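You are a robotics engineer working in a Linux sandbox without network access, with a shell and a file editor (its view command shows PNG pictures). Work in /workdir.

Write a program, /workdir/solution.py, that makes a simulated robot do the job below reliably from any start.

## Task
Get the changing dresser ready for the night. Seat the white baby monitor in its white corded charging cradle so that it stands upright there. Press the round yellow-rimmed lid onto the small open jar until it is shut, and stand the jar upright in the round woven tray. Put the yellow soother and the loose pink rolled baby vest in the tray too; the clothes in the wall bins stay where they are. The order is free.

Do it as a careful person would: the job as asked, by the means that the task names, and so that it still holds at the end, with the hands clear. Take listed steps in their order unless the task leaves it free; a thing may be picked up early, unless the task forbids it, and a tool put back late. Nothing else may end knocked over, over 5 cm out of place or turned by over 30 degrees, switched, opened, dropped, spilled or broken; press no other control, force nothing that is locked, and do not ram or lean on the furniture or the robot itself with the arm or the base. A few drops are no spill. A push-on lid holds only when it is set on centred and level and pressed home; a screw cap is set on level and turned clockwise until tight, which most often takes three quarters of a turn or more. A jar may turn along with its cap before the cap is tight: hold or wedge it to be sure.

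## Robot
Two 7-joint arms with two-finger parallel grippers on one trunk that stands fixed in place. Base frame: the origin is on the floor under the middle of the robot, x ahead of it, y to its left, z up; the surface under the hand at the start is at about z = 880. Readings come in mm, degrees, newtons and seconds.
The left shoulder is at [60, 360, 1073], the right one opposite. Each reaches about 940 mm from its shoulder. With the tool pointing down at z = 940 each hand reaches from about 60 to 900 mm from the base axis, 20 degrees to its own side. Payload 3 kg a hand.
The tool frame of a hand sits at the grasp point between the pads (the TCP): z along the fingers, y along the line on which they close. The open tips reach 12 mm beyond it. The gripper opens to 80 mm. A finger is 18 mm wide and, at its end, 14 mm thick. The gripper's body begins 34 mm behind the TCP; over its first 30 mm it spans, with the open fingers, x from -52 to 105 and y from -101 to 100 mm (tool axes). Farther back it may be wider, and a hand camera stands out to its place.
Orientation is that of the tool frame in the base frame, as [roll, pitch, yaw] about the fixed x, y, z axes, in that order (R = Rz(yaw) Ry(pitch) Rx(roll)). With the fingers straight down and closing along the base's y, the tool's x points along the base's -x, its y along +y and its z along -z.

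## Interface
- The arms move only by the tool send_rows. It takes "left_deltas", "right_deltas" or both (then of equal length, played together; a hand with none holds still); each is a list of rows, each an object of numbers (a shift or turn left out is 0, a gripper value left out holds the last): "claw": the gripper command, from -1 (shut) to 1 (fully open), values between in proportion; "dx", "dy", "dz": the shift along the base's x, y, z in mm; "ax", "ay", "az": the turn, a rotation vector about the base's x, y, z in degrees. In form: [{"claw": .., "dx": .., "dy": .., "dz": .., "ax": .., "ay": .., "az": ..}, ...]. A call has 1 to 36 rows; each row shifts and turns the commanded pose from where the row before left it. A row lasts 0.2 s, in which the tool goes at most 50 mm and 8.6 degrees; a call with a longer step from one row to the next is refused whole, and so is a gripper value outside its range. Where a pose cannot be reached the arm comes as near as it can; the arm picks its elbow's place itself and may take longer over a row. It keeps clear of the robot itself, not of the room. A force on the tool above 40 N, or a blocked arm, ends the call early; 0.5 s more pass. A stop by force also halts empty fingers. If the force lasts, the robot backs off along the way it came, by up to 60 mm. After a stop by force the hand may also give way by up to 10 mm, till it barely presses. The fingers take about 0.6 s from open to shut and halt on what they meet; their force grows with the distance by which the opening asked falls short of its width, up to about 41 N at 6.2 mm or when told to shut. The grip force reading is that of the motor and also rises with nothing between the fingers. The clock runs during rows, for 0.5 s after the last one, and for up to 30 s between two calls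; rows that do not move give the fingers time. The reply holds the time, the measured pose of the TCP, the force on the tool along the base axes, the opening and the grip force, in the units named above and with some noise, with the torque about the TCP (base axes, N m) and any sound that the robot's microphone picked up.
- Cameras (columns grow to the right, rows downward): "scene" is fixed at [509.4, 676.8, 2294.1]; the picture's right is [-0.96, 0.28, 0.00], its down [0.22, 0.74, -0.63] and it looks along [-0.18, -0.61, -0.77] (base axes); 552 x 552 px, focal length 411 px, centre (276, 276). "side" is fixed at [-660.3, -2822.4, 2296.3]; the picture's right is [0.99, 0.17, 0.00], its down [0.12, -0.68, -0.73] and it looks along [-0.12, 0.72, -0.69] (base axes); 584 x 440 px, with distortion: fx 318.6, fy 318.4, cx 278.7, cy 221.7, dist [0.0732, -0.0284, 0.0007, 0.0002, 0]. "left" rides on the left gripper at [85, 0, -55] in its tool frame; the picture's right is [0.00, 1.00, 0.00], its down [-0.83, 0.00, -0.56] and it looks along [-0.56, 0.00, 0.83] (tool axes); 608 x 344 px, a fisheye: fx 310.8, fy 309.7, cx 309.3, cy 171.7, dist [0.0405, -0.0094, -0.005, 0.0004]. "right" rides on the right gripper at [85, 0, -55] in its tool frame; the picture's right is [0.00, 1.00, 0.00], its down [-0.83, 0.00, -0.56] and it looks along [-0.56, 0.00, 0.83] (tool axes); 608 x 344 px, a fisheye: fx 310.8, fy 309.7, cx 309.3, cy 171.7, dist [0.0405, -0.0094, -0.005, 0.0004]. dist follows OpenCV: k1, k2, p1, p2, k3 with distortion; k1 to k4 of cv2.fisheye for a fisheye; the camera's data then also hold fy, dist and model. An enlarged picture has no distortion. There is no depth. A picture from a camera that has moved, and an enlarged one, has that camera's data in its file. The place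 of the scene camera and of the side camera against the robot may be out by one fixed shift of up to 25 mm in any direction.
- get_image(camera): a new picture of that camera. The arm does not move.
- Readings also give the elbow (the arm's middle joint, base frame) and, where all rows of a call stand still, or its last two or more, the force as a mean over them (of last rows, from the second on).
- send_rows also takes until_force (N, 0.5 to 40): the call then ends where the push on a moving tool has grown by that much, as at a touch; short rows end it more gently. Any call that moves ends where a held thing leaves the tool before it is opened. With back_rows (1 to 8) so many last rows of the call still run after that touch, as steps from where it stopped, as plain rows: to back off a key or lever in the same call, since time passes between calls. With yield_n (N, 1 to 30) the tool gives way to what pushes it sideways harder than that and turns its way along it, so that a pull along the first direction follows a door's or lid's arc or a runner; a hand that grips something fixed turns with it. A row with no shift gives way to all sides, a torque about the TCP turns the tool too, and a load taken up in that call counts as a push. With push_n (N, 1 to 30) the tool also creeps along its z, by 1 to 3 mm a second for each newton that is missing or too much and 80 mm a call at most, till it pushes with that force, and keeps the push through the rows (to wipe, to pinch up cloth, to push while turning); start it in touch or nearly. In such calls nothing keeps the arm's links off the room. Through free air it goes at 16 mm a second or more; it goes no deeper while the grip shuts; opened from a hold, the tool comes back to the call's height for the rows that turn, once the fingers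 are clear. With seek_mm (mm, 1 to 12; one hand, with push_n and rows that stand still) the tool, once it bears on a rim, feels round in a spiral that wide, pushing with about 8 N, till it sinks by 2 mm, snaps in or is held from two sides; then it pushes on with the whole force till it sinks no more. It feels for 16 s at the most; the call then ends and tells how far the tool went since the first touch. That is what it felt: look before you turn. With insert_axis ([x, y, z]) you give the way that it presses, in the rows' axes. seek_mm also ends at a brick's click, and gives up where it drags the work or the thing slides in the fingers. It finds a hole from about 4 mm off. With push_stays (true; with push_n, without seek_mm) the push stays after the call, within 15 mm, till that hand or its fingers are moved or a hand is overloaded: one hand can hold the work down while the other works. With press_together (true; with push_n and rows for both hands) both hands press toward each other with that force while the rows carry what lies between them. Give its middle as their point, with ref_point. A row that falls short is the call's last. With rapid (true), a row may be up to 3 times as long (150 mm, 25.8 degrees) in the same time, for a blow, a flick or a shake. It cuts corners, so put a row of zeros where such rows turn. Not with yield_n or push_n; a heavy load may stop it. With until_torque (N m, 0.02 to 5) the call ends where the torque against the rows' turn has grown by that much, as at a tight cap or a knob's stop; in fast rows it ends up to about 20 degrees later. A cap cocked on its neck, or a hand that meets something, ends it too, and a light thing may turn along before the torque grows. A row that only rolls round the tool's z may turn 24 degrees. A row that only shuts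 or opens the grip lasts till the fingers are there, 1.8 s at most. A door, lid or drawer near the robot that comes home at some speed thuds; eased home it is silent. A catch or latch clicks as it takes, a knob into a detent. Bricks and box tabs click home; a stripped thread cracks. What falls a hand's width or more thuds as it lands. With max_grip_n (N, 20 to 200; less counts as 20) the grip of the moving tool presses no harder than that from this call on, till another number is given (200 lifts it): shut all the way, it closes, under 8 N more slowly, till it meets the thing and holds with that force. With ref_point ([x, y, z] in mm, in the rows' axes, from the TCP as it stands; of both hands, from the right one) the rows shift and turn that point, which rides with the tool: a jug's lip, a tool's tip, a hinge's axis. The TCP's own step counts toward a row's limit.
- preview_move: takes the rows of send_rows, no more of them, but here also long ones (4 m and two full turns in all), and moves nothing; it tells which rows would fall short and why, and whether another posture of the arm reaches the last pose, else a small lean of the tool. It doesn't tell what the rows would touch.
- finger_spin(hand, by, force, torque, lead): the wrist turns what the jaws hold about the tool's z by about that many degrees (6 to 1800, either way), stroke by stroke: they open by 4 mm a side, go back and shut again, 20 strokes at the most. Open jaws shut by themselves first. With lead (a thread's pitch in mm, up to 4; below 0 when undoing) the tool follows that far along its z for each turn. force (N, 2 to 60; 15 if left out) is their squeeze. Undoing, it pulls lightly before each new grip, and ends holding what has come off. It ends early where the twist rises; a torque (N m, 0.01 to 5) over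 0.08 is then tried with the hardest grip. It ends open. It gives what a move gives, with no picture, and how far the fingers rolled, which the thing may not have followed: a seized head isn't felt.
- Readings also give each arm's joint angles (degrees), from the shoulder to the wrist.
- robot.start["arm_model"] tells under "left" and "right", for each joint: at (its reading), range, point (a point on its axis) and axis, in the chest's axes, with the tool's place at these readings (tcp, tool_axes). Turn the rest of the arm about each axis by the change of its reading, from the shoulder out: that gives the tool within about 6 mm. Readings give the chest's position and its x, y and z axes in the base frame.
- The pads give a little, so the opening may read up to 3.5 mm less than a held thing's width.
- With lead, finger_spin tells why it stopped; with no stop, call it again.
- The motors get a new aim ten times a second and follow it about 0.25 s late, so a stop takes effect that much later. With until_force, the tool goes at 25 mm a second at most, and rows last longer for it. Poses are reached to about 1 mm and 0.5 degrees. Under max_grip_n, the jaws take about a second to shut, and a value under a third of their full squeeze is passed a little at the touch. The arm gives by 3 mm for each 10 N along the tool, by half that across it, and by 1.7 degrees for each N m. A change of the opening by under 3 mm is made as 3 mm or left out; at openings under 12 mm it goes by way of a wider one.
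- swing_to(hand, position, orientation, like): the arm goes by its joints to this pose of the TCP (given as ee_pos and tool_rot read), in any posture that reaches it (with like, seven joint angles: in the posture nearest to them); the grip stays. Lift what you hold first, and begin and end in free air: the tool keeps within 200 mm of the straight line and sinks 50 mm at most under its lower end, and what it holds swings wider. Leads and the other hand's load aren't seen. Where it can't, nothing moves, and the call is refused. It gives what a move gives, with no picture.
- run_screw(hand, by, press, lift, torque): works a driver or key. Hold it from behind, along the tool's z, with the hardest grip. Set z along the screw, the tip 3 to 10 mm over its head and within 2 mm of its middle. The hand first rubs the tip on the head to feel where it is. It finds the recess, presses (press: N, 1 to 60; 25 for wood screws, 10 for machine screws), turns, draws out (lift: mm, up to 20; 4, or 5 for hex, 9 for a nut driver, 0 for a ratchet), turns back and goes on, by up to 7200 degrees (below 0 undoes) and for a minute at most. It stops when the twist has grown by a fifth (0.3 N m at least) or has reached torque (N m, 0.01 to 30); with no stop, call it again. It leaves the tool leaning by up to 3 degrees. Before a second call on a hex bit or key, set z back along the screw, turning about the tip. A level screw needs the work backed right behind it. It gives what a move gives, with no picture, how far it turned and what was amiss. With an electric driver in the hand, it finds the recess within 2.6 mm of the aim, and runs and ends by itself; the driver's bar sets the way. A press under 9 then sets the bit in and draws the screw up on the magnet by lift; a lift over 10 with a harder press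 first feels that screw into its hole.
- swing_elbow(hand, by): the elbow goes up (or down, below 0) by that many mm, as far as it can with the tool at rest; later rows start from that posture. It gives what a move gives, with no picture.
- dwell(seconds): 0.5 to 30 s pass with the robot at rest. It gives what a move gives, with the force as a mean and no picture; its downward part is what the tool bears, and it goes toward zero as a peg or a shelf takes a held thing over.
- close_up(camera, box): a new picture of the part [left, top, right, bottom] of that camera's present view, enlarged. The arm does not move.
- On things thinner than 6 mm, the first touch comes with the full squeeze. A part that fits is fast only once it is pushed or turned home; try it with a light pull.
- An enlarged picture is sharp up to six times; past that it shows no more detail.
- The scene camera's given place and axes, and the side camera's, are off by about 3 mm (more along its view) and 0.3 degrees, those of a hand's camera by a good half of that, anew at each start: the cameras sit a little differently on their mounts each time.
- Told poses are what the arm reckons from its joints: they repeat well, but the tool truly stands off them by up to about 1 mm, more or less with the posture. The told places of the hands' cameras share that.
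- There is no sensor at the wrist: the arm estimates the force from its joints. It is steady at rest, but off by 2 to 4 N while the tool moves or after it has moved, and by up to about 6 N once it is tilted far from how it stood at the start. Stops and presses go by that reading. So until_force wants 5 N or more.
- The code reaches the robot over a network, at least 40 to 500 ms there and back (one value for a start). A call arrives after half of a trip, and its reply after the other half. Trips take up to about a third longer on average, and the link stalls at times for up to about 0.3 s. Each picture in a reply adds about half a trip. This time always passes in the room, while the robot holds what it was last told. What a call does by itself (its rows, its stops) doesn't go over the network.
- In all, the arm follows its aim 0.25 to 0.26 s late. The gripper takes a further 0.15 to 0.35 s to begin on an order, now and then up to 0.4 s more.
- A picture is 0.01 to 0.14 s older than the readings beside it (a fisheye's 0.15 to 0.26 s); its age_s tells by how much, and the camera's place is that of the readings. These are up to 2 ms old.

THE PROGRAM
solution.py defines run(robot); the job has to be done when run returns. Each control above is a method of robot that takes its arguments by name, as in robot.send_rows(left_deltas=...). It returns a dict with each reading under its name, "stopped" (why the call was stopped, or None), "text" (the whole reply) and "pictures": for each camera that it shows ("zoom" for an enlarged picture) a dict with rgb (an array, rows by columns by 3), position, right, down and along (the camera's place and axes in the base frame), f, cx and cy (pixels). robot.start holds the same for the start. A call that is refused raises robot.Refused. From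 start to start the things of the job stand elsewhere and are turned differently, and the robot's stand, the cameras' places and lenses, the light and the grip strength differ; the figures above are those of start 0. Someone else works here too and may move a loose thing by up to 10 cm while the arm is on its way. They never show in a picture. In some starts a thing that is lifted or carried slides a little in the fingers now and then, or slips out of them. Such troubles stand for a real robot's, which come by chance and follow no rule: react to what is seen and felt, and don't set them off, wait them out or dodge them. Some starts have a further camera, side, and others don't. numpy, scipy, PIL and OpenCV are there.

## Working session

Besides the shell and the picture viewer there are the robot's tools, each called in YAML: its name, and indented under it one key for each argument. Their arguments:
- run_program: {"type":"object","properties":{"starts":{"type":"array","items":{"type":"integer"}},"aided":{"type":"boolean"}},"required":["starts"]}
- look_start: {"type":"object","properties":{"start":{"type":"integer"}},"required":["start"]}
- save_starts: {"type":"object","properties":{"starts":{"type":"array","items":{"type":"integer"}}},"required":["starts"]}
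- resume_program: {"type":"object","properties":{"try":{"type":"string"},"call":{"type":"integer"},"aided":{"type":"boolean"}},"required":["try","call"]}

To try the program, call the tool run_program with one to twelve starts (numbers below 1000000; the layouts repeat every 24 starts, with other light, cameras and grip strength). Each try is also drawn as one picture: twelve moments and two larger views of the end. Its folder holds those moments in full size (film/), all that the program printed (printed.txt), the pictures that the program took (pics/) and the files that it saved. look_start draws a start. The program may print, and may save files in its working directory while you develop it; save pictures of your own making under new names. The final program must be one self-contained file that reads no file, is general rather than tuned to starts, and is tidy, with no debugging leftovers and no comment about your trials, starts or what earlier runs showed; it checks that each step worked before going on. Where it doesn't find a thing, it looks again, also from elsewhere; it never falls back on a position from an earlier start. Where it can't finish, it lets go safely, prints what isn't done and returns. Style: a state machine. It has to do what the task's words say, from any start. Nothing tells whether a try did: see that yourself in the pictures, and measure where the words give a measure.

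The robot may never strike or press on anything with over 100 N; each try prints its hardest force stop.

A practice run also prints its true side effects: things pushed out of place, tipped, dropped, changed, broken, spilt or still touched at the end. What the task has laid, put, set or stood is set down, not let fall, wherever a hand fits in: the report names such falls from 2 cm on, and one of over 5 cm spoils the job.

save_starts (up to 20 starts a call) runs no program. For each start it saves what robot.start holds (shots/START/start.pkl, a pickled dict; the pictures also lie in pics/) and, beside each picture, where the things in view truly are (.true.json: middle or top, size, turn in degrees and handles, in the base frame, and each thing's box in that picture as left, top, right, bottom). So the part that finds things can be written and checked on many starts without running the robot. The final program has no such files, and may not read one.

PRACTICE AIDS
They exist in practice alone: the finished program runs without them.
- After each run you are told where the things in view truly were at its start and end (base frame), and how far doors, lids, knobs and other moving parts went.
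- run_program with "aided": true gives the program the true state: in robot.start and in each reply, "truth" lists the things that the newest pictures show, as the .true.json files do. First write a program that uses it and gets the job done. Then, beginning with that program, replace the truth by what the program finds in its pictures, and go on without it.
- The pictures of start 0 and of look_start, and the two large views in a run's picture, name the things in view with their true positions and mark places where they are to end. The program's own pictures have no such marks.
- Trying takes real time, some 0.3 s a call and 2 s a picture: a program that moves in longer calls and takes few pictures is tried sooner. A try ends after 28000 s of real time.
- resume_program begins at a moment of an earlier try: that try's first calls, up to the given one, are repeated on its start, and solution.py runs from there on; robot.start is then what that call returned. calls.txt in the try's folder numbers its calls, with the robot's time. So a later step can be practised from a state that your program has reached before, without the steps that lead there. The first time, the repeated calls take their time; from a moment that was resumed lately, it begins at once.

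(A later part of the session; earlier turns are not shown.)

View /workdir/view/a.jpg

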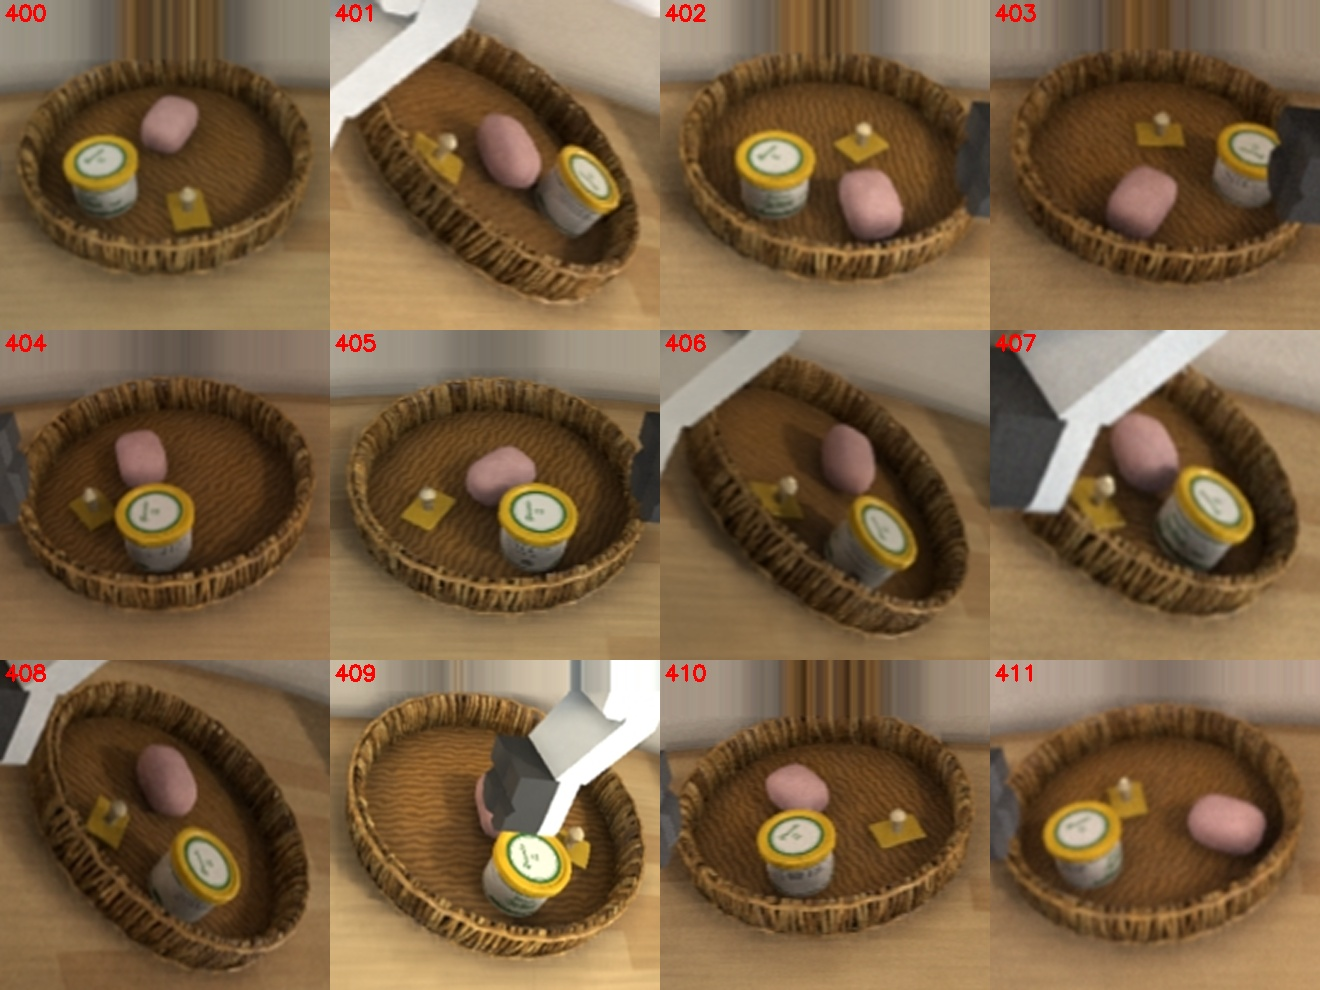

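View /workdir/runs/030_start403/film.png

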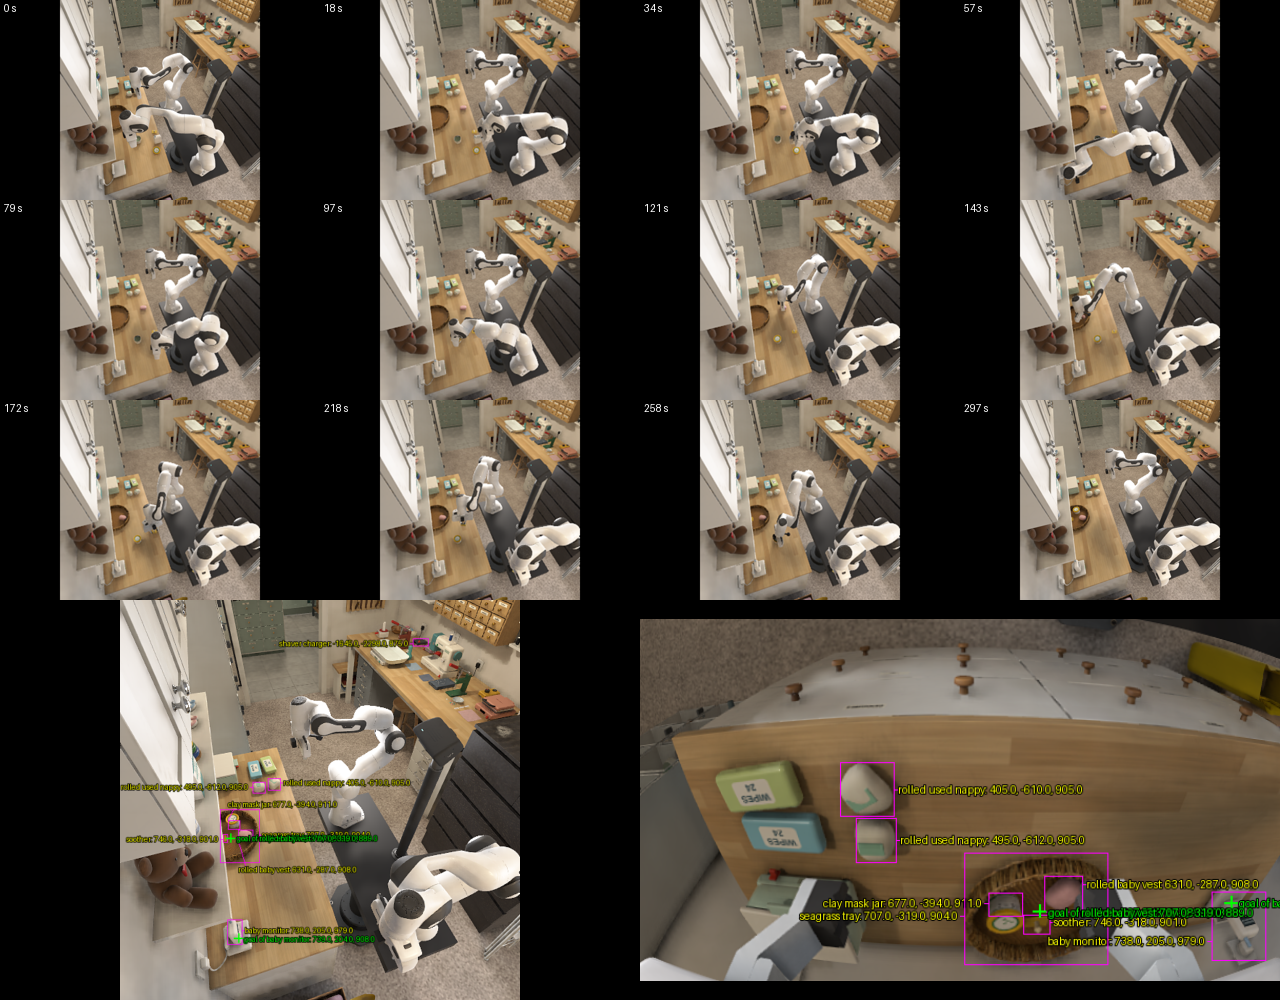

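```bash
cd /workdir && md5sum solution.py /tmp/final_v1.py && wc solution.py && ls
```

```text
ba13a69107c7aff3e76e752bc3521b21  solution.py
ba13a69107c7aff3e76e752bc3521b21  /tmp/final_v1.py
 1717 10389 87729 solution.py
core.py
pics
runs
shots
solution.py
src
start0
tools
trace.txt
view
```

run_program:
  starts: [412,413,414,415,416,417,418,419,420,421,422,423]
  aided: false

```text
start 412: the program ran to its end; ended at 201 s after 159 calls; force stops 0; side effects: none; picture: runs/031_start412/film.png
truly, at the start (base frame, mm): baby monitor middle [459.0, -15.0, 951.0], turned -48.0 degrees; monitor cradle seat top [682.0, 143.0, 908.0], turned -95.0 degrees; clay mask jar middle [362.0, 209.0, 905.0], turned 102.0 degrees; seagrass tray middle [517.0, -381.0, 904.0], turned 174.0 degrees; soother middle [346.0, 21.0, 895.0], turned 79.0 degrees; rolled baby vest middle [378.0, -168.0, 902.0], turned -83.0 degrees; week rack wednesday bin middle [696.0, -218.0, 1194.0], turned to -0.0 degrees (shut 0.0, open 48.0); lid middle [335.0, 113.0, 885.0], turned -5.0 degrees; week rack monday bin middle [718.0, 45.0, 1194.0], turned to -0.0 degrees (shut 0.0, open 48.0); week rack tuesday bin middle [707.0, -86.0, 1194.0], turned to -0.0 degrees (shut 0.0, open 48.0); rolled baby leggings middle [723.0, -115.0, 1178.0], turned -95.0 degrees; rolled baby leggings middle [734.0, 16.0, 1178.0], turned -95.0 degrees; monitor cradle middle [682.0, 143.0, 910.0], turned -95.0 degrees; rolled baby vest middle [728.0, -60.0, 1178.0], turned -95.0 degrees; rolled baby vest middle [693.0, -455.0, 1178.0], turned -95.0 degrees; week rack friday bin middle [673.0, -481.0, 1194.0], turned to -0.0 degrees (shut 0.0, open 48.0)
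truly, at the end (base frame, mm): baby monitor middle [681.0, 144.0, 979.0], turned -95.0 degrees; monitor cradle seat top [682.0, 143.0, 908.0], turned -95.0 degrees; clay mask jar middle [460.0, -326.0, 911.0], turned 62.0 degrees; seagrass tray middle [517.0, -381.0, 904.0], turned 174.0 degrees; soother middle [518.0, -460.0, 901.0], turned 97.0 degrees; rolled baby vest middle [543.0, -355.0, 908.0], turned -43.0 degrees; rolled used nappy middle [292.0, -646.0, 905.0], turned 25.0 degrees; lid middle [460.0, -326.0, 934.0], turned -45.0 degrees; rolled used nappy middle [382.0, -654.0, 905.0], turned -5.0 degrees; week rack friday bin middle [673.0, -481.0, 1194.0], turned to -0.0 degrees (shut 0.0, open 48.0); week rack saturday bin middle [661.0, -612.0, 1194.0], turned to -0.0 degrees (shut 0.0, open 48.0); rolled baby leggings middle [688.0, -510.0, 1178.0], turned -95.0 degrees; stacking rings middle [661.0, -468.0, 1447.0], turned -95.0 degrees; blue ring middle [661.0, -468.0, 1404.0], turned -95.0 degrees; rolled baby vest middle [693.0, -455.0, 1178.0], turned -95.0 degrees
truly, parts that move: week rack wednesday bin turns from 0 (shut) to 48 (open) degrees: -0 at the start, -0 to -0 on the way, -0 at the end; week rack monday bin turns from 0 (shut) to 48 (open) degrees: -0 at the start, -0 to -0 on the way, -0 at the end; week rack tuesday bin turns from 0 (shut) to 48 (open) degrees: -0 at the start, -0 to -0 on the way, -0 at the end; week rack friday bin turns from 0 (shut) to 48 (open) degrees: -0 at the start, -0 to -0 on the way, -0 at the end; week rack saturday bin turns from 0 (shut) to 48 (open) degrees: -0 at the start, -0 to -0 on the way, -0 at the end; changing dresser nappy drawer slides from 0 (shut) to 340 (open) mm: 0 at the start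, 0 to 0 on the way, 0 at the end; week rack sunday bin turns from 0 (shut) to 48 (open) degrees: -0 at the start, -0 to -0 on the way, -0 at the end; wipes warmer lid turns from 0 (shut) to 105 (open) degrees: -0 at the start, -0 to -0 on the way, -0 at the end

start 413: the program ran to its end; ended at 240 s after 191 calls; force stops 0; side effects: none; picture: runs/031_start413/film.png
truly, at the start (base frame, mm): baby monitor middle [352.0, -145.0, 951.0], turned -112.0 degrees; monitor cradle seat top [757.0, 163.0, 908.0], turned -95.0 degrees; shaver charger middle [-1805.0, -2155.0, 875.0], turned 85.0 degrees; clay mask jar middle [650.0, 239.0, 905.0], turned -36.0 degrees; seagrass tray middle [663.0, -400.0, 904.0], turned 79.0 degrees; soother middle [494.0, 204.0, 895.0], turned -77.0 degrees; rolled baby vest middle [461.0, -117.0, 902.0], turned -98.0 degrees; week rack thursday bin middle [758.0, -329.0, 1194.0], turned to -0.0 degrees (shut 0.0, open 48.0); rolled baby leggings middle [774.0, -358.0, 1178.0], turned -95.0 degrees; rolled baby vest middle [779.0, -303.0, 1178.0], turned -95.0 degrees; week rack friday bin middle [746.0, -460.0, 1194.0], turned to -0.0 degrees (shut 0.0, open 48.0); rolled baby vest middle [767.0, -435.0, 1178.0], turned -95.0 degrees; rolled baby leggings middle [762.0, -489.0, 1178.0], turned -95.0 degrees; rolled baby leggings middle [785.0, -227.0, 1178.0], turned -95.0 degrees; week rack wednesday bin middle [770.0, -197.0, 1194.0], turned to -0.0 degrees (shut 0.0, open 48.0); week rack monday bin middle [794.0, 65.0, 1194.0], turned to -0.0 degrees (shut 0.0, open 48.0)
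truly, at the end (base frame, mm): baby monitor middle [756.0, 164.0, 979.0], turned -95.0 degrees; monitor cradle seat top [757.0, 163.0, 908.0], turned -95.0 degrees; shaver charger middle [-1805.0, -2155.0, 875.0], turned 85.0 degrees; clay mask jar middle [586.0, -402.0, 911.0], turned -37.0 degrees; seagrass tray middle [663.0, -400.0, 904.0], turned 79.0 degrees; soother middle [633.0, -473.0, 901.0], turned 3.0 degrees; rolled baby vest middle [631.0, -328.0, 908.0], turned -157.0 degrees; rolled used nappy middle [365.0, -625.0, 905.0], turned 25.0 degrees; rolled used nappy middle [454.0, -633.0, 905.0], turned -5.0 degrees
truly, parts that move: week rack thursday bin turns from 0 (shut) to 48 (open) degrees: -0 at the start, -0 to -0 on the way, -0 at the end; week rack friday bin turns from 0 (shut) to 48 (open) degrees: -0 at the start, -0 to -0 on the way, -0 at the end; week rack wednesday bin turns from 0 (shut) to 48 (open) degrees: -0 at the start, -0 to -0 on the way, -0 at the end; week rack monday bin turns from 0 (shut) to 48 (open) degrees: -0 at the start, -0 to -0 on the way, -0 at the end; week rack tuesday bin turns from 0 (shut) to 48 (open) degrees: -0 at the start, -0 to -0 on the way, -0 at the end; changing dresser nappy drawer slides from 0 (shut) to 340 (open) mm: 0 at the start, 0 to 0 on the way, 0 at the end; week rack saturday bin turns from 0 (shut) to 48 (open) degrees: -0 at the start, -0 to -0 on the way, -0 at the end; changing dresser cream drawer slides from 0 (shut) to 340 (open) mm: 0 at the start, 0 to 0 on the way, 0 at the end

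start 414: the program ran to its end; ended at 292 s after 172 calls; force stops 0; side effects: none; picture: runs/031_start414/film.png
truly, at the start (base frame, mm): baby monitor middle [600.0, 31.0, 951.0], turned -99.0 degrees; monitor cradle seat top [690.0, 108.0, 908.0], turned -94.0 degrees; shaver charger middle [-1840.0, -2246.0, 875.0], turned 86.0 degrees; clay mask jar middle [381.0, 182.0, 905.0], turned -12.0 degrees; seagrass tray middle [479.0, -431.0, 904.0], turned 1.0 degrees; soother middle [552.0, -49.0, 895.0], turned -134.0 degrees; rolled baby vest middle [457.0, -155.0, 902.0], turned 102.0 degrees; week rack thursday bin middle [697.0, -384.0, 1194.0], turned to -0.0 degrees (shut 0.0, open 48.0); rolled baby vest middle [718.0, -358.0, 1178.0], turned -94.0 degrees; week rack wednesday bin middle [707.0, -252.0, 1194.0], turned to -0.0 degrees (shut 0.0, open 48.0); rolled baby leggings middle [723.0, -281.0, 1178.0], turned -94.0 degrees; rolled baby leggings middle [713.0, -412.0, 1178.0], turned -94.0 degrees; rolled baby vest middle [728.0, -226.0, 1178.0], turned -94.0 degrees; rolled baby vest middle [707.0, -489.0, 1178.0], turned -94.0 degrees; week rack friday bin middle [687.0, -515.0, 1194.0], turned to -0.0 degrees (shut 0.0, open 48.0); week rack monday bin middle [727.0, 11.0, 1194.0], turned to -0.0 degrees (shut 0.0, open 48.0)
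truly, at the end (base frame, mm): baby monitor middle [687.0, 107.0, 979.0], turned -96.0 degrees; monitor cradle seat top [690.0, 108.0, 908.0], turned -94.0 degrees; shaver charger middle [-1840.0, -2246.0, 875.0], turned 86.0 degrees; clay mask jar middle [408.0, -464.0, 911.0], turned -52.0 degrees; seagrass tray middle [479.0, -431.0, 904.0], turned 1.0 degrees; soother middle [479.0, -510.0, 901.0], turned -133.0 degrees; rolled baby vest middle [507.0, -402.0, 908.0], turned 123.0 degrees; lid middle [408.0, -464.0, 934.0], turned -24.0 degrees; rolled used nappy middle [308.0, -685.0, 905.0], turned 26.0 degrees; rolled used nappy middle [398.0, -692.0, 905.0], turned -4.0 degrees
truly, parts that move: week rack thursday bin turns from 0 (shut) to 48 (open) degrees: -0 at the start, -0 to -0 on the way, -0 at the end; week rack wednesday bin turns from 0 (shut) to 48 (open) degrees: -0 at the start, -0 to -0 on the way, -0 at the end; week rack friday bin turns from 0 (shut) to 48 (open) degrees: -0 at the start, -0 to -0 on the way, -0 at the end; week rack monday bin turns from 0 (shut) to 48 (open) degrees: -0 at the start, -0 to -0 on the way, -0 at the end; week rack tuesday bin turns from 0 (shut) to 48 (open) degrees: -0 at the start, -0 to -0 on the way, -0 at the end; changing dresser nappy drawer slides from 0 (shut) to 340 (open) mm: 0 at the start, 0 to 0 on the way, 0 at the end; week rack saturday bin turns from 0 (shut) to 48 (open) degrees: -0 at the start, -0 to -0 on the way, -0 at the end; changing dresser cream drawer slides from 0 (shut) to 340 (open) mm: 0 at the start, 0 to 0 on the way, 0 at the end
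APPROACH: the soother has moved

start 415: the program ran to its end; ended at 242 s after 182 calls; force stops 0; side effects: none; picture: runs/031_start415/film.png
truly, at the start (base frame, mm): baby monitor middle [511.0, -67.0, 951.0], turned 49.0 degrees; monitor cradle seat top [667.0, 124.0, 908.0], turned -92.0 degrees; shaver charger middle [-1760.0, -2336.0, 875.0], turned 88.0 degrees; clay mask jar middle [302.0, 233.0, 905.0], turned -83.0 degrees; seagrass tray middle [601.0, -373.0, 904.0], turned 114.0 degrees; soother middle [311.0, -107.0, 895.0], turned -73.0 degrees; rolled baby vest middle [264.0, -284.0, 902.0], turned -95.0 degrees; week rack thursday bin middle [695.0, -367.0, 1194.0], turned to -0.0 degrees (shut 0.0, open 48.0); rolled baby leggings middle [712.0, -395.0, 1178.0], turned -92.0 degrees; week rack friday bin middle [690.0, -499.0, 1194.0], turned to -0.0 degrees (shut 0.0, open 48.0); rolled baby leggings middle [717.0, -263.0, 1178.0], turned -92.0 degrees; week rack wednesday bin middle [699.0, -235.0, 1194.0], turned to -0.0 degrees (shut 0.0, open 48.0); lid middle [322.0, 76.0, 885.0], turned -2.0 degrees; stacking rings middle [678.0, -486.0, 1447.0], turned -92.0 degrees; blue ring middle [678.0, -486.0, 1404.0], turned -92.0 degrees; week rack saturday bin middle [686.0, -631.0, 1194.0], turned to -0.0 degrees (shut 0.0, open 48.0)
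truly, at the end (base frame, mm): baby monitor middle [667.0, 124.0, 979.0], turned -92.0 degrees; monitor cradle seat top [667.0, 124.0, 908.0], turned -92.0 degrees; shaver charger middle [-1760.0, -2336.0, 875.0], turned 88.0 degrees; clay mask jar middle [527.0, -404.0, 911.0], turned -123.0 degrees; seagrass tray middle [601.0, -373.0, 904.0], turned 114.0 degrees; soother middle [600.0, -296.0, 901.0], turned 7.0 degrees; rolled baby vest middle [626.0, -402.0, 908.0], turned 43.0 degrees; rolled used nappy middle [319.0, -684.0, 905.0], turned 28.0 degrees; lid middle [527.0, -404.0, 934.0], turned -42.0 degrees; rolled used nappy middle [409.0, -687.0, 905.0], turned -2.0 degrees; week rack friday bin middle [690.0, -499.0, 1194.0], turned to -0.0 degrees (shut 0.0, open 48.0)
truly, parts that move: week rack thursday bin turns from 0 (shut) to 48 (open) degrees: -0 at the start, -0 to -0 on the way, -0 at the end; week rack friday bin turns from 0 (shut) to 48 (open) degrees: -0 at the start, -0 to -0 on the way, -0 at the end; week rack wednesday bin turns from 0 (shut) to 48 (open) degrees: -0 at the start, -0 to -0 on the way, -0 at the end; week rack saturday bin turns from 0 (shut) to 48 (open) degrees: -0 at the start, -0 to -0 on the way, -0 at the end; week rack monday bin turns from 0 (shut) to 48 (open) degrees: -0 at the start, -0 to -0 on the way, -0 at the end; week rack tuesday bin turns from 0 (shut) to 48 (open) degrees: -0 at the start, -0 to -0 on the way, -0 at the end; changing dresser nappy drawer slides from 0 (shut) to 340 (open) mm: 0 at the start, 0 to 0 on the way, 0 at the end
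APPROACH: the soother has moved

start 416: the program ran to its end; ended at 264 s after 195 calls; force stops 0; side effects: none; picture: runs/031_start416/film.png
truly, at the start (base frame, mm): baby monitor middle [564.0, 180.0, 951.0], turned -36.0 degrees; monitor cradle seat top [657.0, 276.0, 908.0], turned -85.0 degrees; shaver charger middle [-1454.0, -2460.0, 875.0], turned 95.0 degrees; clay mask jar middle [310.0, 336.0, 905.0], turned 65.0 degrees; seagrass tray middle [681.0, -281.0, 904.0], turned 40.0 degrees; soother middle [363.0, -165.0, 895.0], turned 153.0 degrees; rolled baby vest middle [377.0, -290.0, 902.0], turned 148.0 degrees; week rack thursday bin middle [744.0, -208.0, 1194.0], turned to -0.0 degrees (shut 0.0, open 48.0); week rack wednesday bin middle [733.0, -77.0, 1194.0], turned to -0.0 degrees (shut 0.0, open 48.0); rolled baby leggings middle [753.0, -102.0, 1178.0], turned -85.0 degrees; rolled baby vest middle [748.0, -48.0, 1178.0], turned -85.0 degrees; week rack friday bin middle [756.0, -340.0, 1194.0], turned to -0.0 degrees (shut 0.0, open 48.0); week rack monday bin middle [710.0, 186.0, 1194.0], turned to -0.0 degrees (shut 0.0, open 48.0); rolled baby leggings middle [742.0, 29.0, 1178.0], turned -85.0 degrees; rolled baby leggings middle [777.0, -365.0, 1178.0], turned -85.0 degrees; week rack tuesday bin middle [721.0, 55.0, 1194.0], turned to -0.0 degrees (shut 0.0, open 48.0)
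truly, at the end (base frame, mm): baby monitor middle [655.0, 277.0, 979.0], turned -85.0 degrees; monitor cradle seat top [657.0, 276.0, 908.0], turned -85.0 degrees; shaver charger middle [-1454.0, -2460.0, 875.0], turned 95.0 degrees; clay mask jar middle [651.0, -356.0, 911.0], turned 127.0 degrees; seagrass tray middle [681.0, -281.0, 904.0], turned 40.0 degrees; soother middle [624.0, -224.0, 901.0], turned 135.0 degrees; rolled baby vest middle [680.0, -280.0, 908.0], turned -91.0 degrees; rolled used nappy middle [410.0, -569.0, 905.0], turned 35.0 degrees; rolled used nappy middle [500.0, -561.0, 905.0], turned 5.0 degrees
truly, parts that move: week rack thursday bin turns from 0 (shut) to 48 (open) degrees: -0 at the start, -0 to -0 on the way, -0 at the end; week rack wednesday bin turns from 0 (shut) to 48 (open) degrees: -0 at the start, -0 to -0 on the way, -0 at the end; week rack friday bin turns from 0 (shut) to 48 (open) degrees: -0 at the start, -0 to -0 on the way, -0 at the end; week rack monday bin turns from 0 (shut) to 48 (open) degrees: -0 at the start, -0 to -0 on the way, -0 at the end; week rack tuesday bin turns from 0 (shut) to 48 (open) degrees: -0 at the start, -0 to -0 on the way, -0 at the end; changing dresser nappy drawer slides from 0 (shut) to 340 (open) mm: 0 at the start, 0 to 0 on the way, 0 at the end; changing dresser cream drawer slides from 0 (shut) to 340 (open) mm: 0 at the start, 0 to 0 on the way, 0 at the end; week rack saturday bin turns from 0 (shut) to 48 (open) degrees: -0 at the start, -0 to -0 on the way, -0 at the end

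start 417: the program ran to its end; ended at 210 s after 165 calls; force stops 0; side effects: none; picture: runs/031_start417/film.png
truly, at the start (base frame, mm): baby monitor middle [610.0, 113.0, 951.0], turned -49.0 degrees; monitor cradle seat top [703.0, 295.0, 908.0], turned -84.0 degrees; shaver charger middle [-1364.0, -2475.0, 875.0], turned 96.0 degrees; clay mask jar middle [359.0, 101.0, 905.0], turned -26.0 degrees; seagrass tray middle [722.0, -202.0, 904.0], turned -58.0 degrees; soother middle [534.0, 73.0, 895.0], turned -39.0 degrees; rolled baby vest middle [413.0, -114.0, 902.0], turned -105.0 degrees; week rack monday bin middle [757.0, 206.0, 1194.0], turned to -0.0 degrees (shut 0.0, open 48.0); rolled baby leggings middle [778.0, 181.0, 1178.0], turned -84.0 degrees; rolled baby vest middle [786.0, 104.0, 1178.0], turned -84.0 degrees; week rack tuesday bin middle [771.0, 75.0, 1194.0], turned to -0.0 degrees (shut 0.0, open 48.0); teddy bear middle [736.0, 288.0, 1503.0], turned -84.0 degrees; week rack thursday bin middle [798.0, -188.0, 1194.0], turned to -0.0 degrees (shut 0.0, open 48.0); week rack wednesday bin middle [785.0, -56.0, 1194.0], turned to -0.0 degrees (shut 0.0, open 48.0); body lotion pump bottle middle [757.0, 89.0, 1468.0], turned -84.0 degrees; rolled baby vest middle [814.0, -158.0, 1178.0], turned -84.0 degrees
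truly, at the end (base frame, mm): baby monitor middle [702.0, 296.0, 979.0], turned -84.0 degrees; monitor cradle seat top [703.0, 295.0, 908.0], turned -84.0 degrees; shaver charger middle [-1364.0, -2475.0, 875.0], turned 96.0 degrees; clay mask jar middle [691.0, -276.0, 911.0], turned -66.0 degrees; seagrass tray middle [722.0, -202.0, 904.0], turned -58.0 degrees; soother middle [665.0, -146.0, 901.0], turned -59.0 degrees; rolled baby vest middle [716.0, -202.0, 908.0], turned -83.0 degrees; rolled used nappy middle [470.0, -554.0, 905.0], turned 36.0 degrees
truly, parts that move: week rack monday bin turns from 0 (shut) to 48 (open) degrees: -0 at the start, -0 to -0 on the way, -0 at the end; week rack tuesday bin turns from 0 (shut) to 48 (open) degrees: -0 at the start, -0 to -0 on the way, -0 at the end; week rack thursday bin turns from 0 (shut) to 48 (open) degrees: -0 at the start, -0 to -0 on the way, -0 at the end; week rack wednesday bin turns from 0 (shut) to 48 (open) degrees: -0 at the start, -0 to -0 on the way, -0 at the end; changing dresser nappy drawer slides from 0 (shut) to 340 (open) mm: 0 at the start, 0 to 0 on the way, 0 at the end; week rack friday bin turns from 0 (shut) to 48 (open) degrees: -0 at the start, -0 to -0 on the way, -0 at the end; week rack saturday bin turns from 0 (shut) to 48 (open) degrees: -0 at the start, -0 to -0 on the way, -0 at the end

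start 418: the program ran to its end; ended at 259 s after 202 calls; force stops 0; side effects: none; picture: runs/031_start418/film.png
truly, at the start (base frame, mm): baby monitor middle [394.0, -161.0, 951.0], turned 178.0 degrees; monitor cradle seat top [648.0, 229.0, 908.0], turned -84.0 degrees; shaver charger middle [-1403.0, -2552.0, 875.0], turned 96.0 degrees; clay mask jar middle [479.0, 248.0, 905.0], turned 38.0 degrees; seagrass tray middle [639.0, -356.0, 904.0], turned -180.0 degrees; soother middle [500.0, 12.0, 895.0], turned 31.0 degrees; rolled baby vest middle [314.0, -218.0, 902.0], turned -89.0 degrees; week rack monday bin middle [703.0, 140.0, 1194.0], turned to -0.0 degrees (shut 0.0, open 48.0); rolled baby leggings middle [724.0, 115.0, 1178.0], turned -84.0 degrees; week rack tuesday bin middle [717.0, 9.0, 1194.0], turned to -0.0 degrees (shut 0.0, open 48.0); rolled baby vest middle [733.0, 39.0, 1178.0], turned -84.0 degrees; week rack thursday bin middle [746.0, -253.0, 1194.0], turned to -0.0 degrees (shut 0.0, open 48.0); rolled baby vest middle [761.0, -224.0, 1178.0], turned -84.0 degrees; rolled baby leggings middle [767.0, -279.0, 1178.0], turned -84.0 degrees; rolled baby leggings middle [739.0, -16.0, 1178.0], turned -84.0 degrees; week rack wednesday bin middle [732.0, -122.0, 1194.0], turned to -0.0 degrees (shut 0.0, open 48.0)
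truly, at the end (base frame, mm): baby monitor middle [648.0, 231.0, 979.0], turned -83.0 degrees; monitor cradle seat top [648.0, 229.0, 908.0], turned -84.0 degrees; shaver charger middle [-1403.0, -2552.0, 875.0], turned 96.0 degrees; clay mask jar middle [557.0, -356.0, 911.0], turned -2.0 degrees; seagrass tray middle [639.0, -356.0, 904.0], turned -180.0 degrees; soother middle [670.0, -330.0, 901.0], turned -9.0 degrees; rolled baby vest middle [641.0, -441.0, 908.0], turned -8.0 degrees; rolled used nappy middle [420.0, -621.0, 905.0], turned 36.0 degrees; rolled used nappy middle [509.0, -611.0, 905.0], turned 6.0 degrees; lid middle [557.0, -356.0, 934.0], turned -31.0 degrees; t-shirt on a hanger middle [461.0, 757.0, 1578.0], turned 6.0 degrees
truly, parts that move: week rack monday bin turns from 0 (shut) to 48 (open) degrees: -0 at the start, -0 to -0 on the way, -0 at the end; week rack tuesday bin turns from 0 (shut) to 48 (open) degrees: -0 at the start, -0 to -0 on the way, -0 at the end; week rack thursday bin turns from 0 (shut) to 48 (open) degrees: -0 at the start, -0 to -0 on the way, -0 at the end; week rack wednesday bin turns from 0 (shut) to 48 (open) degrees: -0 at the start, -0 to -0 on the way, -0 at the end; changing dresser nappy drawer slides from 0 (shut) to 340 (open) mm: 0 at the start, 0 to 0 on the way, 0 at the end; changing dresser cream drawer slides from 0 (shut) to 340 (open) mm: 0 at the start, 0 to 0 on the way, 0 at the end; week rack saturday bin turns from 0 (shut) to 48 (open) degrees: -0 at the start, -0 to -0 on the way, -0 at the end; wipes warmer lid turns from 0 (shut) to 105 (open) degrees: -0 at the start, -0 to -0 on the way, -0 at the end
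CARRY: the lid slipped from the fingers

start 419: the program ran to its end; ended at 253 s after 192 calls; force stops 0; side effects: none; picture: runs/031_start419/film.png
truly, at the start (base frame, mm): baby monitor middle [517.0, 26.0, 951.0], turned 61.0 degrees; monitor cradle seat top [702.0, 170.0, 908.0], turned -88.0 degrees; shaver charger middle [-1532.0, -2466.0, 875.0], turned 92.0 degrees; clay mask jar middle [644.0, 39.0, 905.0], turned -14.0 degrees; seagrass tray middle [665.0, -284.0, 904.0], turned -125.0 degrees; soother middle [339.0, -144.0, 895.0], turned 176.0 degrees; rolled baby vest middle [333.0, -72.0, 902.0], turned -95.0 degrees; week rack thursday bin middle [768.0, -317.0, 1194.0], turned to -0.0 degrees (shut 0.0, open 48.0); week rack monday bin middle [751.0, 78.0, 1194.0], turned to -0.0 degrees (shut 0.0, open 48.0); rolled baby leggings middle [787.0, -344.0, 1178.0], turned -88.0 degrees; week rack friday bin middle [773.0, -449.0, 1194.0], turned to -0.0 degrees (shut 0.0, open 48.0); rolled baby vest middle [785.0, -289.0, 1178.0], turned -88.0 degrees; rolled baby leggings middle [770.0, 51.0, 1178.0], turned -88.0 degrees; rolled baby leggings middle [781.0, -212.0, 1178.0], turned -88.0 degrees; week rack wednesday bin middle [762.0, -186.0, 1194.0], turned to -0.0 degrees (shut 0.0, open 48.0); rolled baby vest middle [779.0, -157.0, 1178.0], turned -88.0 degrees
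truly, at the end (base frame, mm): baby monitor middle [702.0, 170.0, 979.0], turned -88.0 degrees; monitor cradle seat top [702.0, 170.0, 908.0], turned -88.0 degrees; shaver charger middle [-1532.0, -2466.0, 875.0], turned 92.0 degrees; clay mask jar middle [590.0, -252.0, 911.0], turned -74.0 degrees; seagrass tray middle [665.0, -284.0, 904.0], turned -125.0 degrees; soother middle [633.0, -357.0, 901.0], turned -166.0 degrees; rolled baby vest middle [686.0, -258.0, 908.0], turned -158.0 degrees; rolled used nappy middle [417.0, -662.0, 905.0], turned 32.0 degrees
truly, parts that move: week rack thursday bin turns from 0 (shut) to 48 (open) degrees: -0 at the start, -0 to -0 on the way, -0 at the end; week rack monday bin turns from 0 (shut) to 48 (open) degrees: -0 at the start, -0 to -0 on the way, -0 at the end; week rack friday bin turns from 0 (shut) to 48 (open) degrees: -0 at the start, -0 to -0 on the way, -0 at the end; week rack wednesday bin turns from 0 (shut) to 48 (open) degrees: -0 at the start, -0 to -0 on the way, -0 at the end; week rack tuesday bin turns from 0 (shut) to 48 (open) degrees: -0 at the start, -0 to -0 on the way, -0 at the end; changing dresser nappy drawer slides from 0 (shut) to 340 (open) mm: 0 at the start, 0 to 0 on the way, 0 at the end; week rack saturday bin turns from 0 (shut) to 48 (open) degrees: -0 at the start, -0 to -0 on the way, -0 at the end; changing dresser cream drawer slides from 0 (shut) to 340 (open) mm: 0 at the start, 0 to 0 on the way, 0 at the end

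start 420: the program ran to its end; ended at 274 s after 174 calls; force stops 0; side effects: none; picture: runs/031_start420/film.png
truly, at the start (base frame, mm): baby monitor middle [566.0, 27.0, 951.0], turned -75.0 degrees; monitor cradle seat top [717.0, 171.0, 908.0], turned -89.0 degrees; shaver charger middle [-1593.0, -2399.0, 875.0], turned 91.0 degrees; clay mask jar middle [568.0, 173.0, 905.0], turned -109.0 degrees; seagrass tray middle [674.0, -316.0, 904.0], turned -160.0 degrees; soother middle [393.0, -69.0, 895.0], turned 100.0 degrees; rolled baby vest middle [348.0, -227.0, 902.0], turned 64.0 degrees; week rack thursday bin middle [768.0, -318.0, 1194.0], turned to -0.0 degrees (shut 0.0, open 48.0); week rack friday bin middle [769.0, -450.0, 1194.0], turned to -0.0 degrees (shut 0.0, open 48.0); week rack wednesday bin middle [766.0, -187.0, 1194.0], turned to -0.0 degrees (shut 0.0, open 48.0); week rack monday bin middle [763.0, 77.0, 1194.0], turned to -0.0 degrees (shut 0.0, open 48.0); rolled baby leggings middle [781.0, 50.0, 1178.0], turned -89.0 degrees; stacking rings middle [756.0, -439.0, 1447.0], turned -89.0 degrees; blue ring middle [756.0, -439.0, 1404.0], turned -89.0 degrees; week rack saturday bin middle [771.0, -582.0, 1194.0], turned to -0.0 degrees (shut 0.0, open 48.0); monitor cradle middle [717.0, 171.0, 910.0], turned -89.0 degrees
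truly, at the end (base frame, mm): baby monitor middle [716.0, 171.0, 979.0], turned -89.0 degrees; monitor cradle seat top [717.0, 171.0, 908.0], turned -89.0 degrees; shaver charger middle [-1593.0, -2399.0, 875.0], turned 91.0 degrees; clay mask jar middle [598.0, -346.0, 911.0], turned -129.0 degrees; seagrass tray middle [674.0, -316.0, 904.0], turned -160.0 degrees; soother middle [642.0, -243.0, 901.0], turned 117.0 degrees; rolled baby vest middle [701.0, -345.0, 908.0], turned -95.0 degrees; rolled used nappy middle [407.0, -653.0, 905.0], turned 31.0 degrees; rolled used nappy middle [497.0, -652.0, 905.0], turned 1.0 degrees
truly, parts that move: week rack thursday bin turns from 0 (shut) to 48 (open) degrees: -0 at the start, -0 to -0 on the way, -0 at the end; week rack friday bin turns from 0 (shut) to 48 (open) degrees: -0 at the start, -0 to -0 on the way, -0 at the end; week rack wednesday bin turns from 0 (shut) to 48 (open) degrees: -0 at the start, -0 to -0 on the way, -0 at the end; week rack monday bin turns from 0 (shut) to 48 (open) degrees: -0 at the start, -0 to -0 on the way, -0 at the end; week rack saturday bin turns from 0 (shut) to 48 (open) degrees: -0 at the start, -0 to -0 on the way, -0 at the end; week rack tuesday bin turns from 0 (shut) to 48 (open) degrees: -0 at the start, -0 to -0 on the way, -0 at the end; changing dresser nappy drawer slides from 0 (shut) to 340 (open) mm: 0 at the start, 0 to 0 on the way, 0 at the end; week rack sunday bin turns from 0 (shut) to 48 (open) degrees: -0 at the start, -0 to -0 on the way, -0 at the end

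start 421: the program ran to its end; ended at 246 s after 171 calls; force stops 0; side effects: none; picture: runs/031_start421/film.png
truly, at the start (base frame, mm): baby monitor middle [487.0, 46.0, 951.0], turned -46.0 degrees; monitor cradle seat top [672.0, 171.0, 908.0], turned -91.0 degrees; shaver charger middle [-1734.0, -2310.0, 875.0], turned 89.0 degrees; clay mask jar middle [322.0, 220.0, 905.0], turned 13.0 degrees; seagrass tray middle [605.0, -252.0, 904.0], turned 75.0 degrees; soother middle [363.0, -26.0, 895.0], turned 119.0 degrees; rolled baby vest middle [283.0, -288.0, 902.0], turned -166.0 degrees; week rack monday bin middle [714.0, 76.0, 1194.0], turned to -0.0 degrees (shut 0.0, open 48.0); week rack wednesday bin middle [708.0, -188.0, 1194.0], turned to -0.0 degrees (shut 0.0, open 48.0); rolled baby leggings middle [732.0, 48.0, 1178.0], turned -91.0 degrees; rolled baby vest middle [726.0, -161.0, 1178.0], turned -91.0 degrees; week rack tuesday bin middle [711.0, -56.0, 1194.0], turned to -0.0 degrees (shut 0.0, open 48.0); rolled baby leggings middle [728.0, -84.0, 1178.0], turned -91.0 degrees; week rack thursday bin middle [704.0, -320.0, 1194.0], turned to -0.0 degrees (shut 0.0, open 48.0); monitor cradle plug middle [792.0, 258.0, 1000.0], turned -91.0 degrees; monitor cradle middle [672.0, 171.0, 910.0], turned -91.0 degrees
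truly, at the end (base frame, mm): baby monitor middle [671.0, 171.0, 979.0], turned -91.0 degrees; monitor cradle seat top [672.0, 171.0, 908.0], turned -91.0 degrees; shaver charger middle [-1734.0, -2310.0, 875.0], turned 89.0 degrees; clay mask jar middle [524.0, -254.0, 911.0], turned -87.0 degrees; seagrass tray middle [605.0, -252.0, 904.0], turned 75.0 degrees; soother middle [573.0, -324.0, 901.0], turned 141.0 degrees; rolled baby vest middle [627.0, -224.0, 908.0], turned -85.0 degrees; rolled used nappy middle [331.0, -641.0, 905.0], turned 29.0 degrees; rolled used nappy middle [421.0, -643.0, 905.0], turned -1.0 degrees
truly, parts that move: week rack monday bin turns from 0 (shut) to 48 (open) degrees: -0 at the start, -0 to -0 on the way, -0 at the end; week rack wednesday bin turns from 0 (shut) to 48 (open) degrees: -0 at the start, -0 to -0 on the way, -0 at the end; week rack tuesday bin turns from 0 (shut) to 48 (open) degrees: -0 at the start, -0 to -0 on the way, -0 at the end; week rack thursday bin turns from 0 (shut) to 48 (open) degrees: -0 at the start, -0 to -0 on the way, -0 at the end; changing dresser nappy drawer slides from 0 (shut) to 340 (open) mm: 0 at the start, 0 to 0 on the way, 0 at the end; week rack friday bin turns from 0 (shut) to 48 (open) degrees: -0 at the start, -0 to -0 on the way, -0 at the end; week rack saturday bin turns from 0 (shut) to 48 (open) degrees: -0 at the start, -0 to -0 on the way, -0 at the end

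start 422: the program ran to its end; ended at 201 s after 163 calls; force stops 0; side effects: none; picture: runs/031_start422/film.png
truly, at the start (base frame, mm): baby monitor middle [502.0, 213.0, 951.0], turned 29.0 degrees; monitor cradle seat top [656.0, 247.0, 908.0], turned -83.0 degrees; shaver charger middle [-1384.0, -2542.0, 875.0], turned 97.0 degrees; clay mask jar middle [452.0, 307.0, 905.0], turned 16.0 degrees; seagrass tray middle [588.0, -323.0, 904.0], turned 102.0 degrees; soother middle [526.0, 53.0, 895.0], turned -148.0 degrees; rolled baby vest middle [321.0, -199.0, 902.0], turned -58.0 degrees; week rack monday bin middle [712.0, 158.0, 1194.0], turned to -0.0 degrees (shut 0.0, open 48.0); lid middle [322.0, 148.0, 885.0], turned 7.0 degrees; monitor cradle middle [656.0, 247.0, 910.0], turned -83.0 degrees; week rack wednesday bin middle [742.0, -104.0, 1194.0], turned to -0.0 degrees (shut 0.0, open 48.0); week rack thursday bin middle [756.0, -235.0, 1194.0], turned to -0.0 degrees (shut 0.0, open 48.0); week rack tuesday bin middle [727.0, 27.0, 1194.0], turned to -0.0 degrees (shut 0.0, open 48.0); monitor cradle plug middle [764.0, 350.0, 1000.0], turned -83.0 degrees; monitor cradle cord middle [731.0, 322.0, 904.0]; week rack friday bin middle [771.0, -366.0, 1194.0], turned to -0.0 degrees (shut 0.0, open 48.0)
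truly, at the end (base frame, mm): baby monitor middle [656.0, 248.0, 979.0], turned -84.0 degrees; monitor cradle seat top [656.0, 247.0, 908.0], turned -83.0 degrees; shaver charger middle [-1384.0, -2542.0, 875.0], turned 97.0 degrees; clay mask jar middle [513.0, -293.0, 911.0], turned -4.0 degrees; seagrass tray middle [588.0, -323.0, 904.0], turned 102.0 degrees; soother middle [614.0, -249.0, 901.0], turned -126.0 degrees; rolled baby vest middle [618.0, -356.0, 908.0], turned 42.0 degrees; rolled used nappy middle [431.0, -604.0, 905.0], turned 37.0 degrees; lid middle [513.0, -293.0, 934.0], turned -14.0 degrees; rolled used nappy middle [521.0, -594.0, 905.0], turned 7.0 degrees
truly, parts that move: week rack monday bin turns from 0 (shut) to 48 (open) degrees: -0 at the start, -0 to -0 on the way, -0 at the end; week rack wednesday bin turns from 0 (shut) to 48 (open) degrees: -0 at the start, -0 to -0 on the way, -0 at the end; week rack thursday bin turns from 0 (shut) to 48 (open) degrees: -0 at the start, -0 to -0 on the way, -0 at the end; week rack tuesday bin turns from 0 (shut) to 48 (open) degrees: -0 at the start, -0 to -0 on the way, -0 at the end; week rack friday bin turns from 0 (shut) to 48 (open) degrees: -0 at the start, -0 to -0 on the way, -0 at the end; changing dresser nappy drawer slides from 0 (shut) to 340 (open) mm: 0 at the start, 0 to 0 on the way, 0 at the end; week rack saturday bin turns from 0 (shut) to 48 (open) degrees: -0 at the start, -0 to -0 on the way, -0 at the end; changing dresser cream drawer slides from 0 (shut) to 340 (open) mm: 0 at the start, 0 to 0 on the way, 0 at the end

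start 423: the program ran to its end; ended at 237 s after 168 calls; force stops 0; side effects: none; picture: runs/031_start423/film.png
truly, at the start (base frame, mm): baby monitor middle [347.0, 290.0, 951.0], turned 64.0 degrees; monitor cradle seat top [641.0, 208.0, 908.0], turned -87.0 degrees; shaver charger middle [-1567.0, -2450.0, 875.0], turned 93.0 degrees; clay mask jar middle [510.0, 74.0, 905.0], turned 147.0 degrees; seagrass tray middle [568.0, -337.0, 904.0], turned -83.0 degrees; soother middle [394.0, -1.0, 895.0], turned 71.0 degrees; rolled baby vest middle [328.0, -318.0, 902.0], turned 7.0 degrees; week rack monday bin middle [691.0, 116.0, 1194.0], turned to -0.0 degrees (shut 0.0, open 48.0); rolled baby leggings middle [710.0, 90.0, 1178.0], turned -87.0 degrees; week rack thursday bin middle [711.0, -279.0, 1194.0], turned to -0.0 degrees (shut 0.0, open 48.0); rolled baby vest middle [728.0, -251.0, 1178.0], turned -87.0 degrees; rolled baby leggings middle [731.0, -306.0, 1178.0], turned -87.0 degrees; week rack wednesday bin middle [705.0, -147.0, 1194.0], turned to -0.0 degrees (shut 0.0, open 48.0); rolled baby vest middle [714.0, 13.0, 1178.0], turned -87.0 degrees; week rack tuesday bin middle [698.0, -15.0, 1194.0], turned to -0.0 degrees (shut 0.0, open 48.0); rolled baby leggings middle [724.0, -174.0, 1178.0], turned -87.0 degrees
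truly, at the end (base frame, mm): baby monitor middle [640.0, 208.0, 979.0], turned -84.0 degrees; monitor cradle seat top [641.0, 208.0, 908.0], turned -87.0 degrees; shaver charger middle [-1567.0, -2450.0, 875.0], turned 93.0 degrees; clay mask jar middle [493.0, -306.0, 911.0], turned 47.0 degrees; seagrass tray middle [568.0, -336.0, 904.0], turned -83.0 degrees; soother middle [566.0, -259.0, 901.0], turned 89.0 degrees; rolled baby vest middle [596.0, -365.0, 908.0], turned 127.0 degrees; rolled used nappy middle [364.0, -628.0, 905.0], turned 33.0 degrees; rolled used nappy middle [454.0, -623.0, 905.0], turned 3.0 degrees; lid middle [493.0, -306.0, 934.0], turned -117.0 degrees
truly, parts that move: week rack monday bin turns from 0 (shut) to 48 (open) degrees: -0 at the start, -0 to -0 on the way, -0 at the end; week rack thursday bin turns from 0 (shut) to 48 (open) degrees: -0 at the start, -0 to -0 on the way, -0 at the end; week rack wednesday bin turns from 0 (shut) to 48 (open) degrees: -0 at the start, -0 to -0 on the way, -0 at the end; week rack tuesday bin turns from 0 (shut) to 48 (open) degrees: -0 at the start, -0 to -0 on the way, -0 at the end; changing dresser nappy drawer slides from 0 (shut) to 340 (open) mm: 0 at the start, 0 to 0 on the way, 0 at the end; changing dresser cream drawer slides from 0 (shut) to 340 (open) mm: 0 at the start, 0 to 0 on the way, 0 at the end; week rack friday bin turns from 0 (shut) to 48 (open) degrees: -0 at the start, -0 to -0 on the way, -0 at the end; week rack saturday bin turns from 0 (shut) to 48 (open) degrees: -0 at the start, -0 to -0 on the way, -0 at the end
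```

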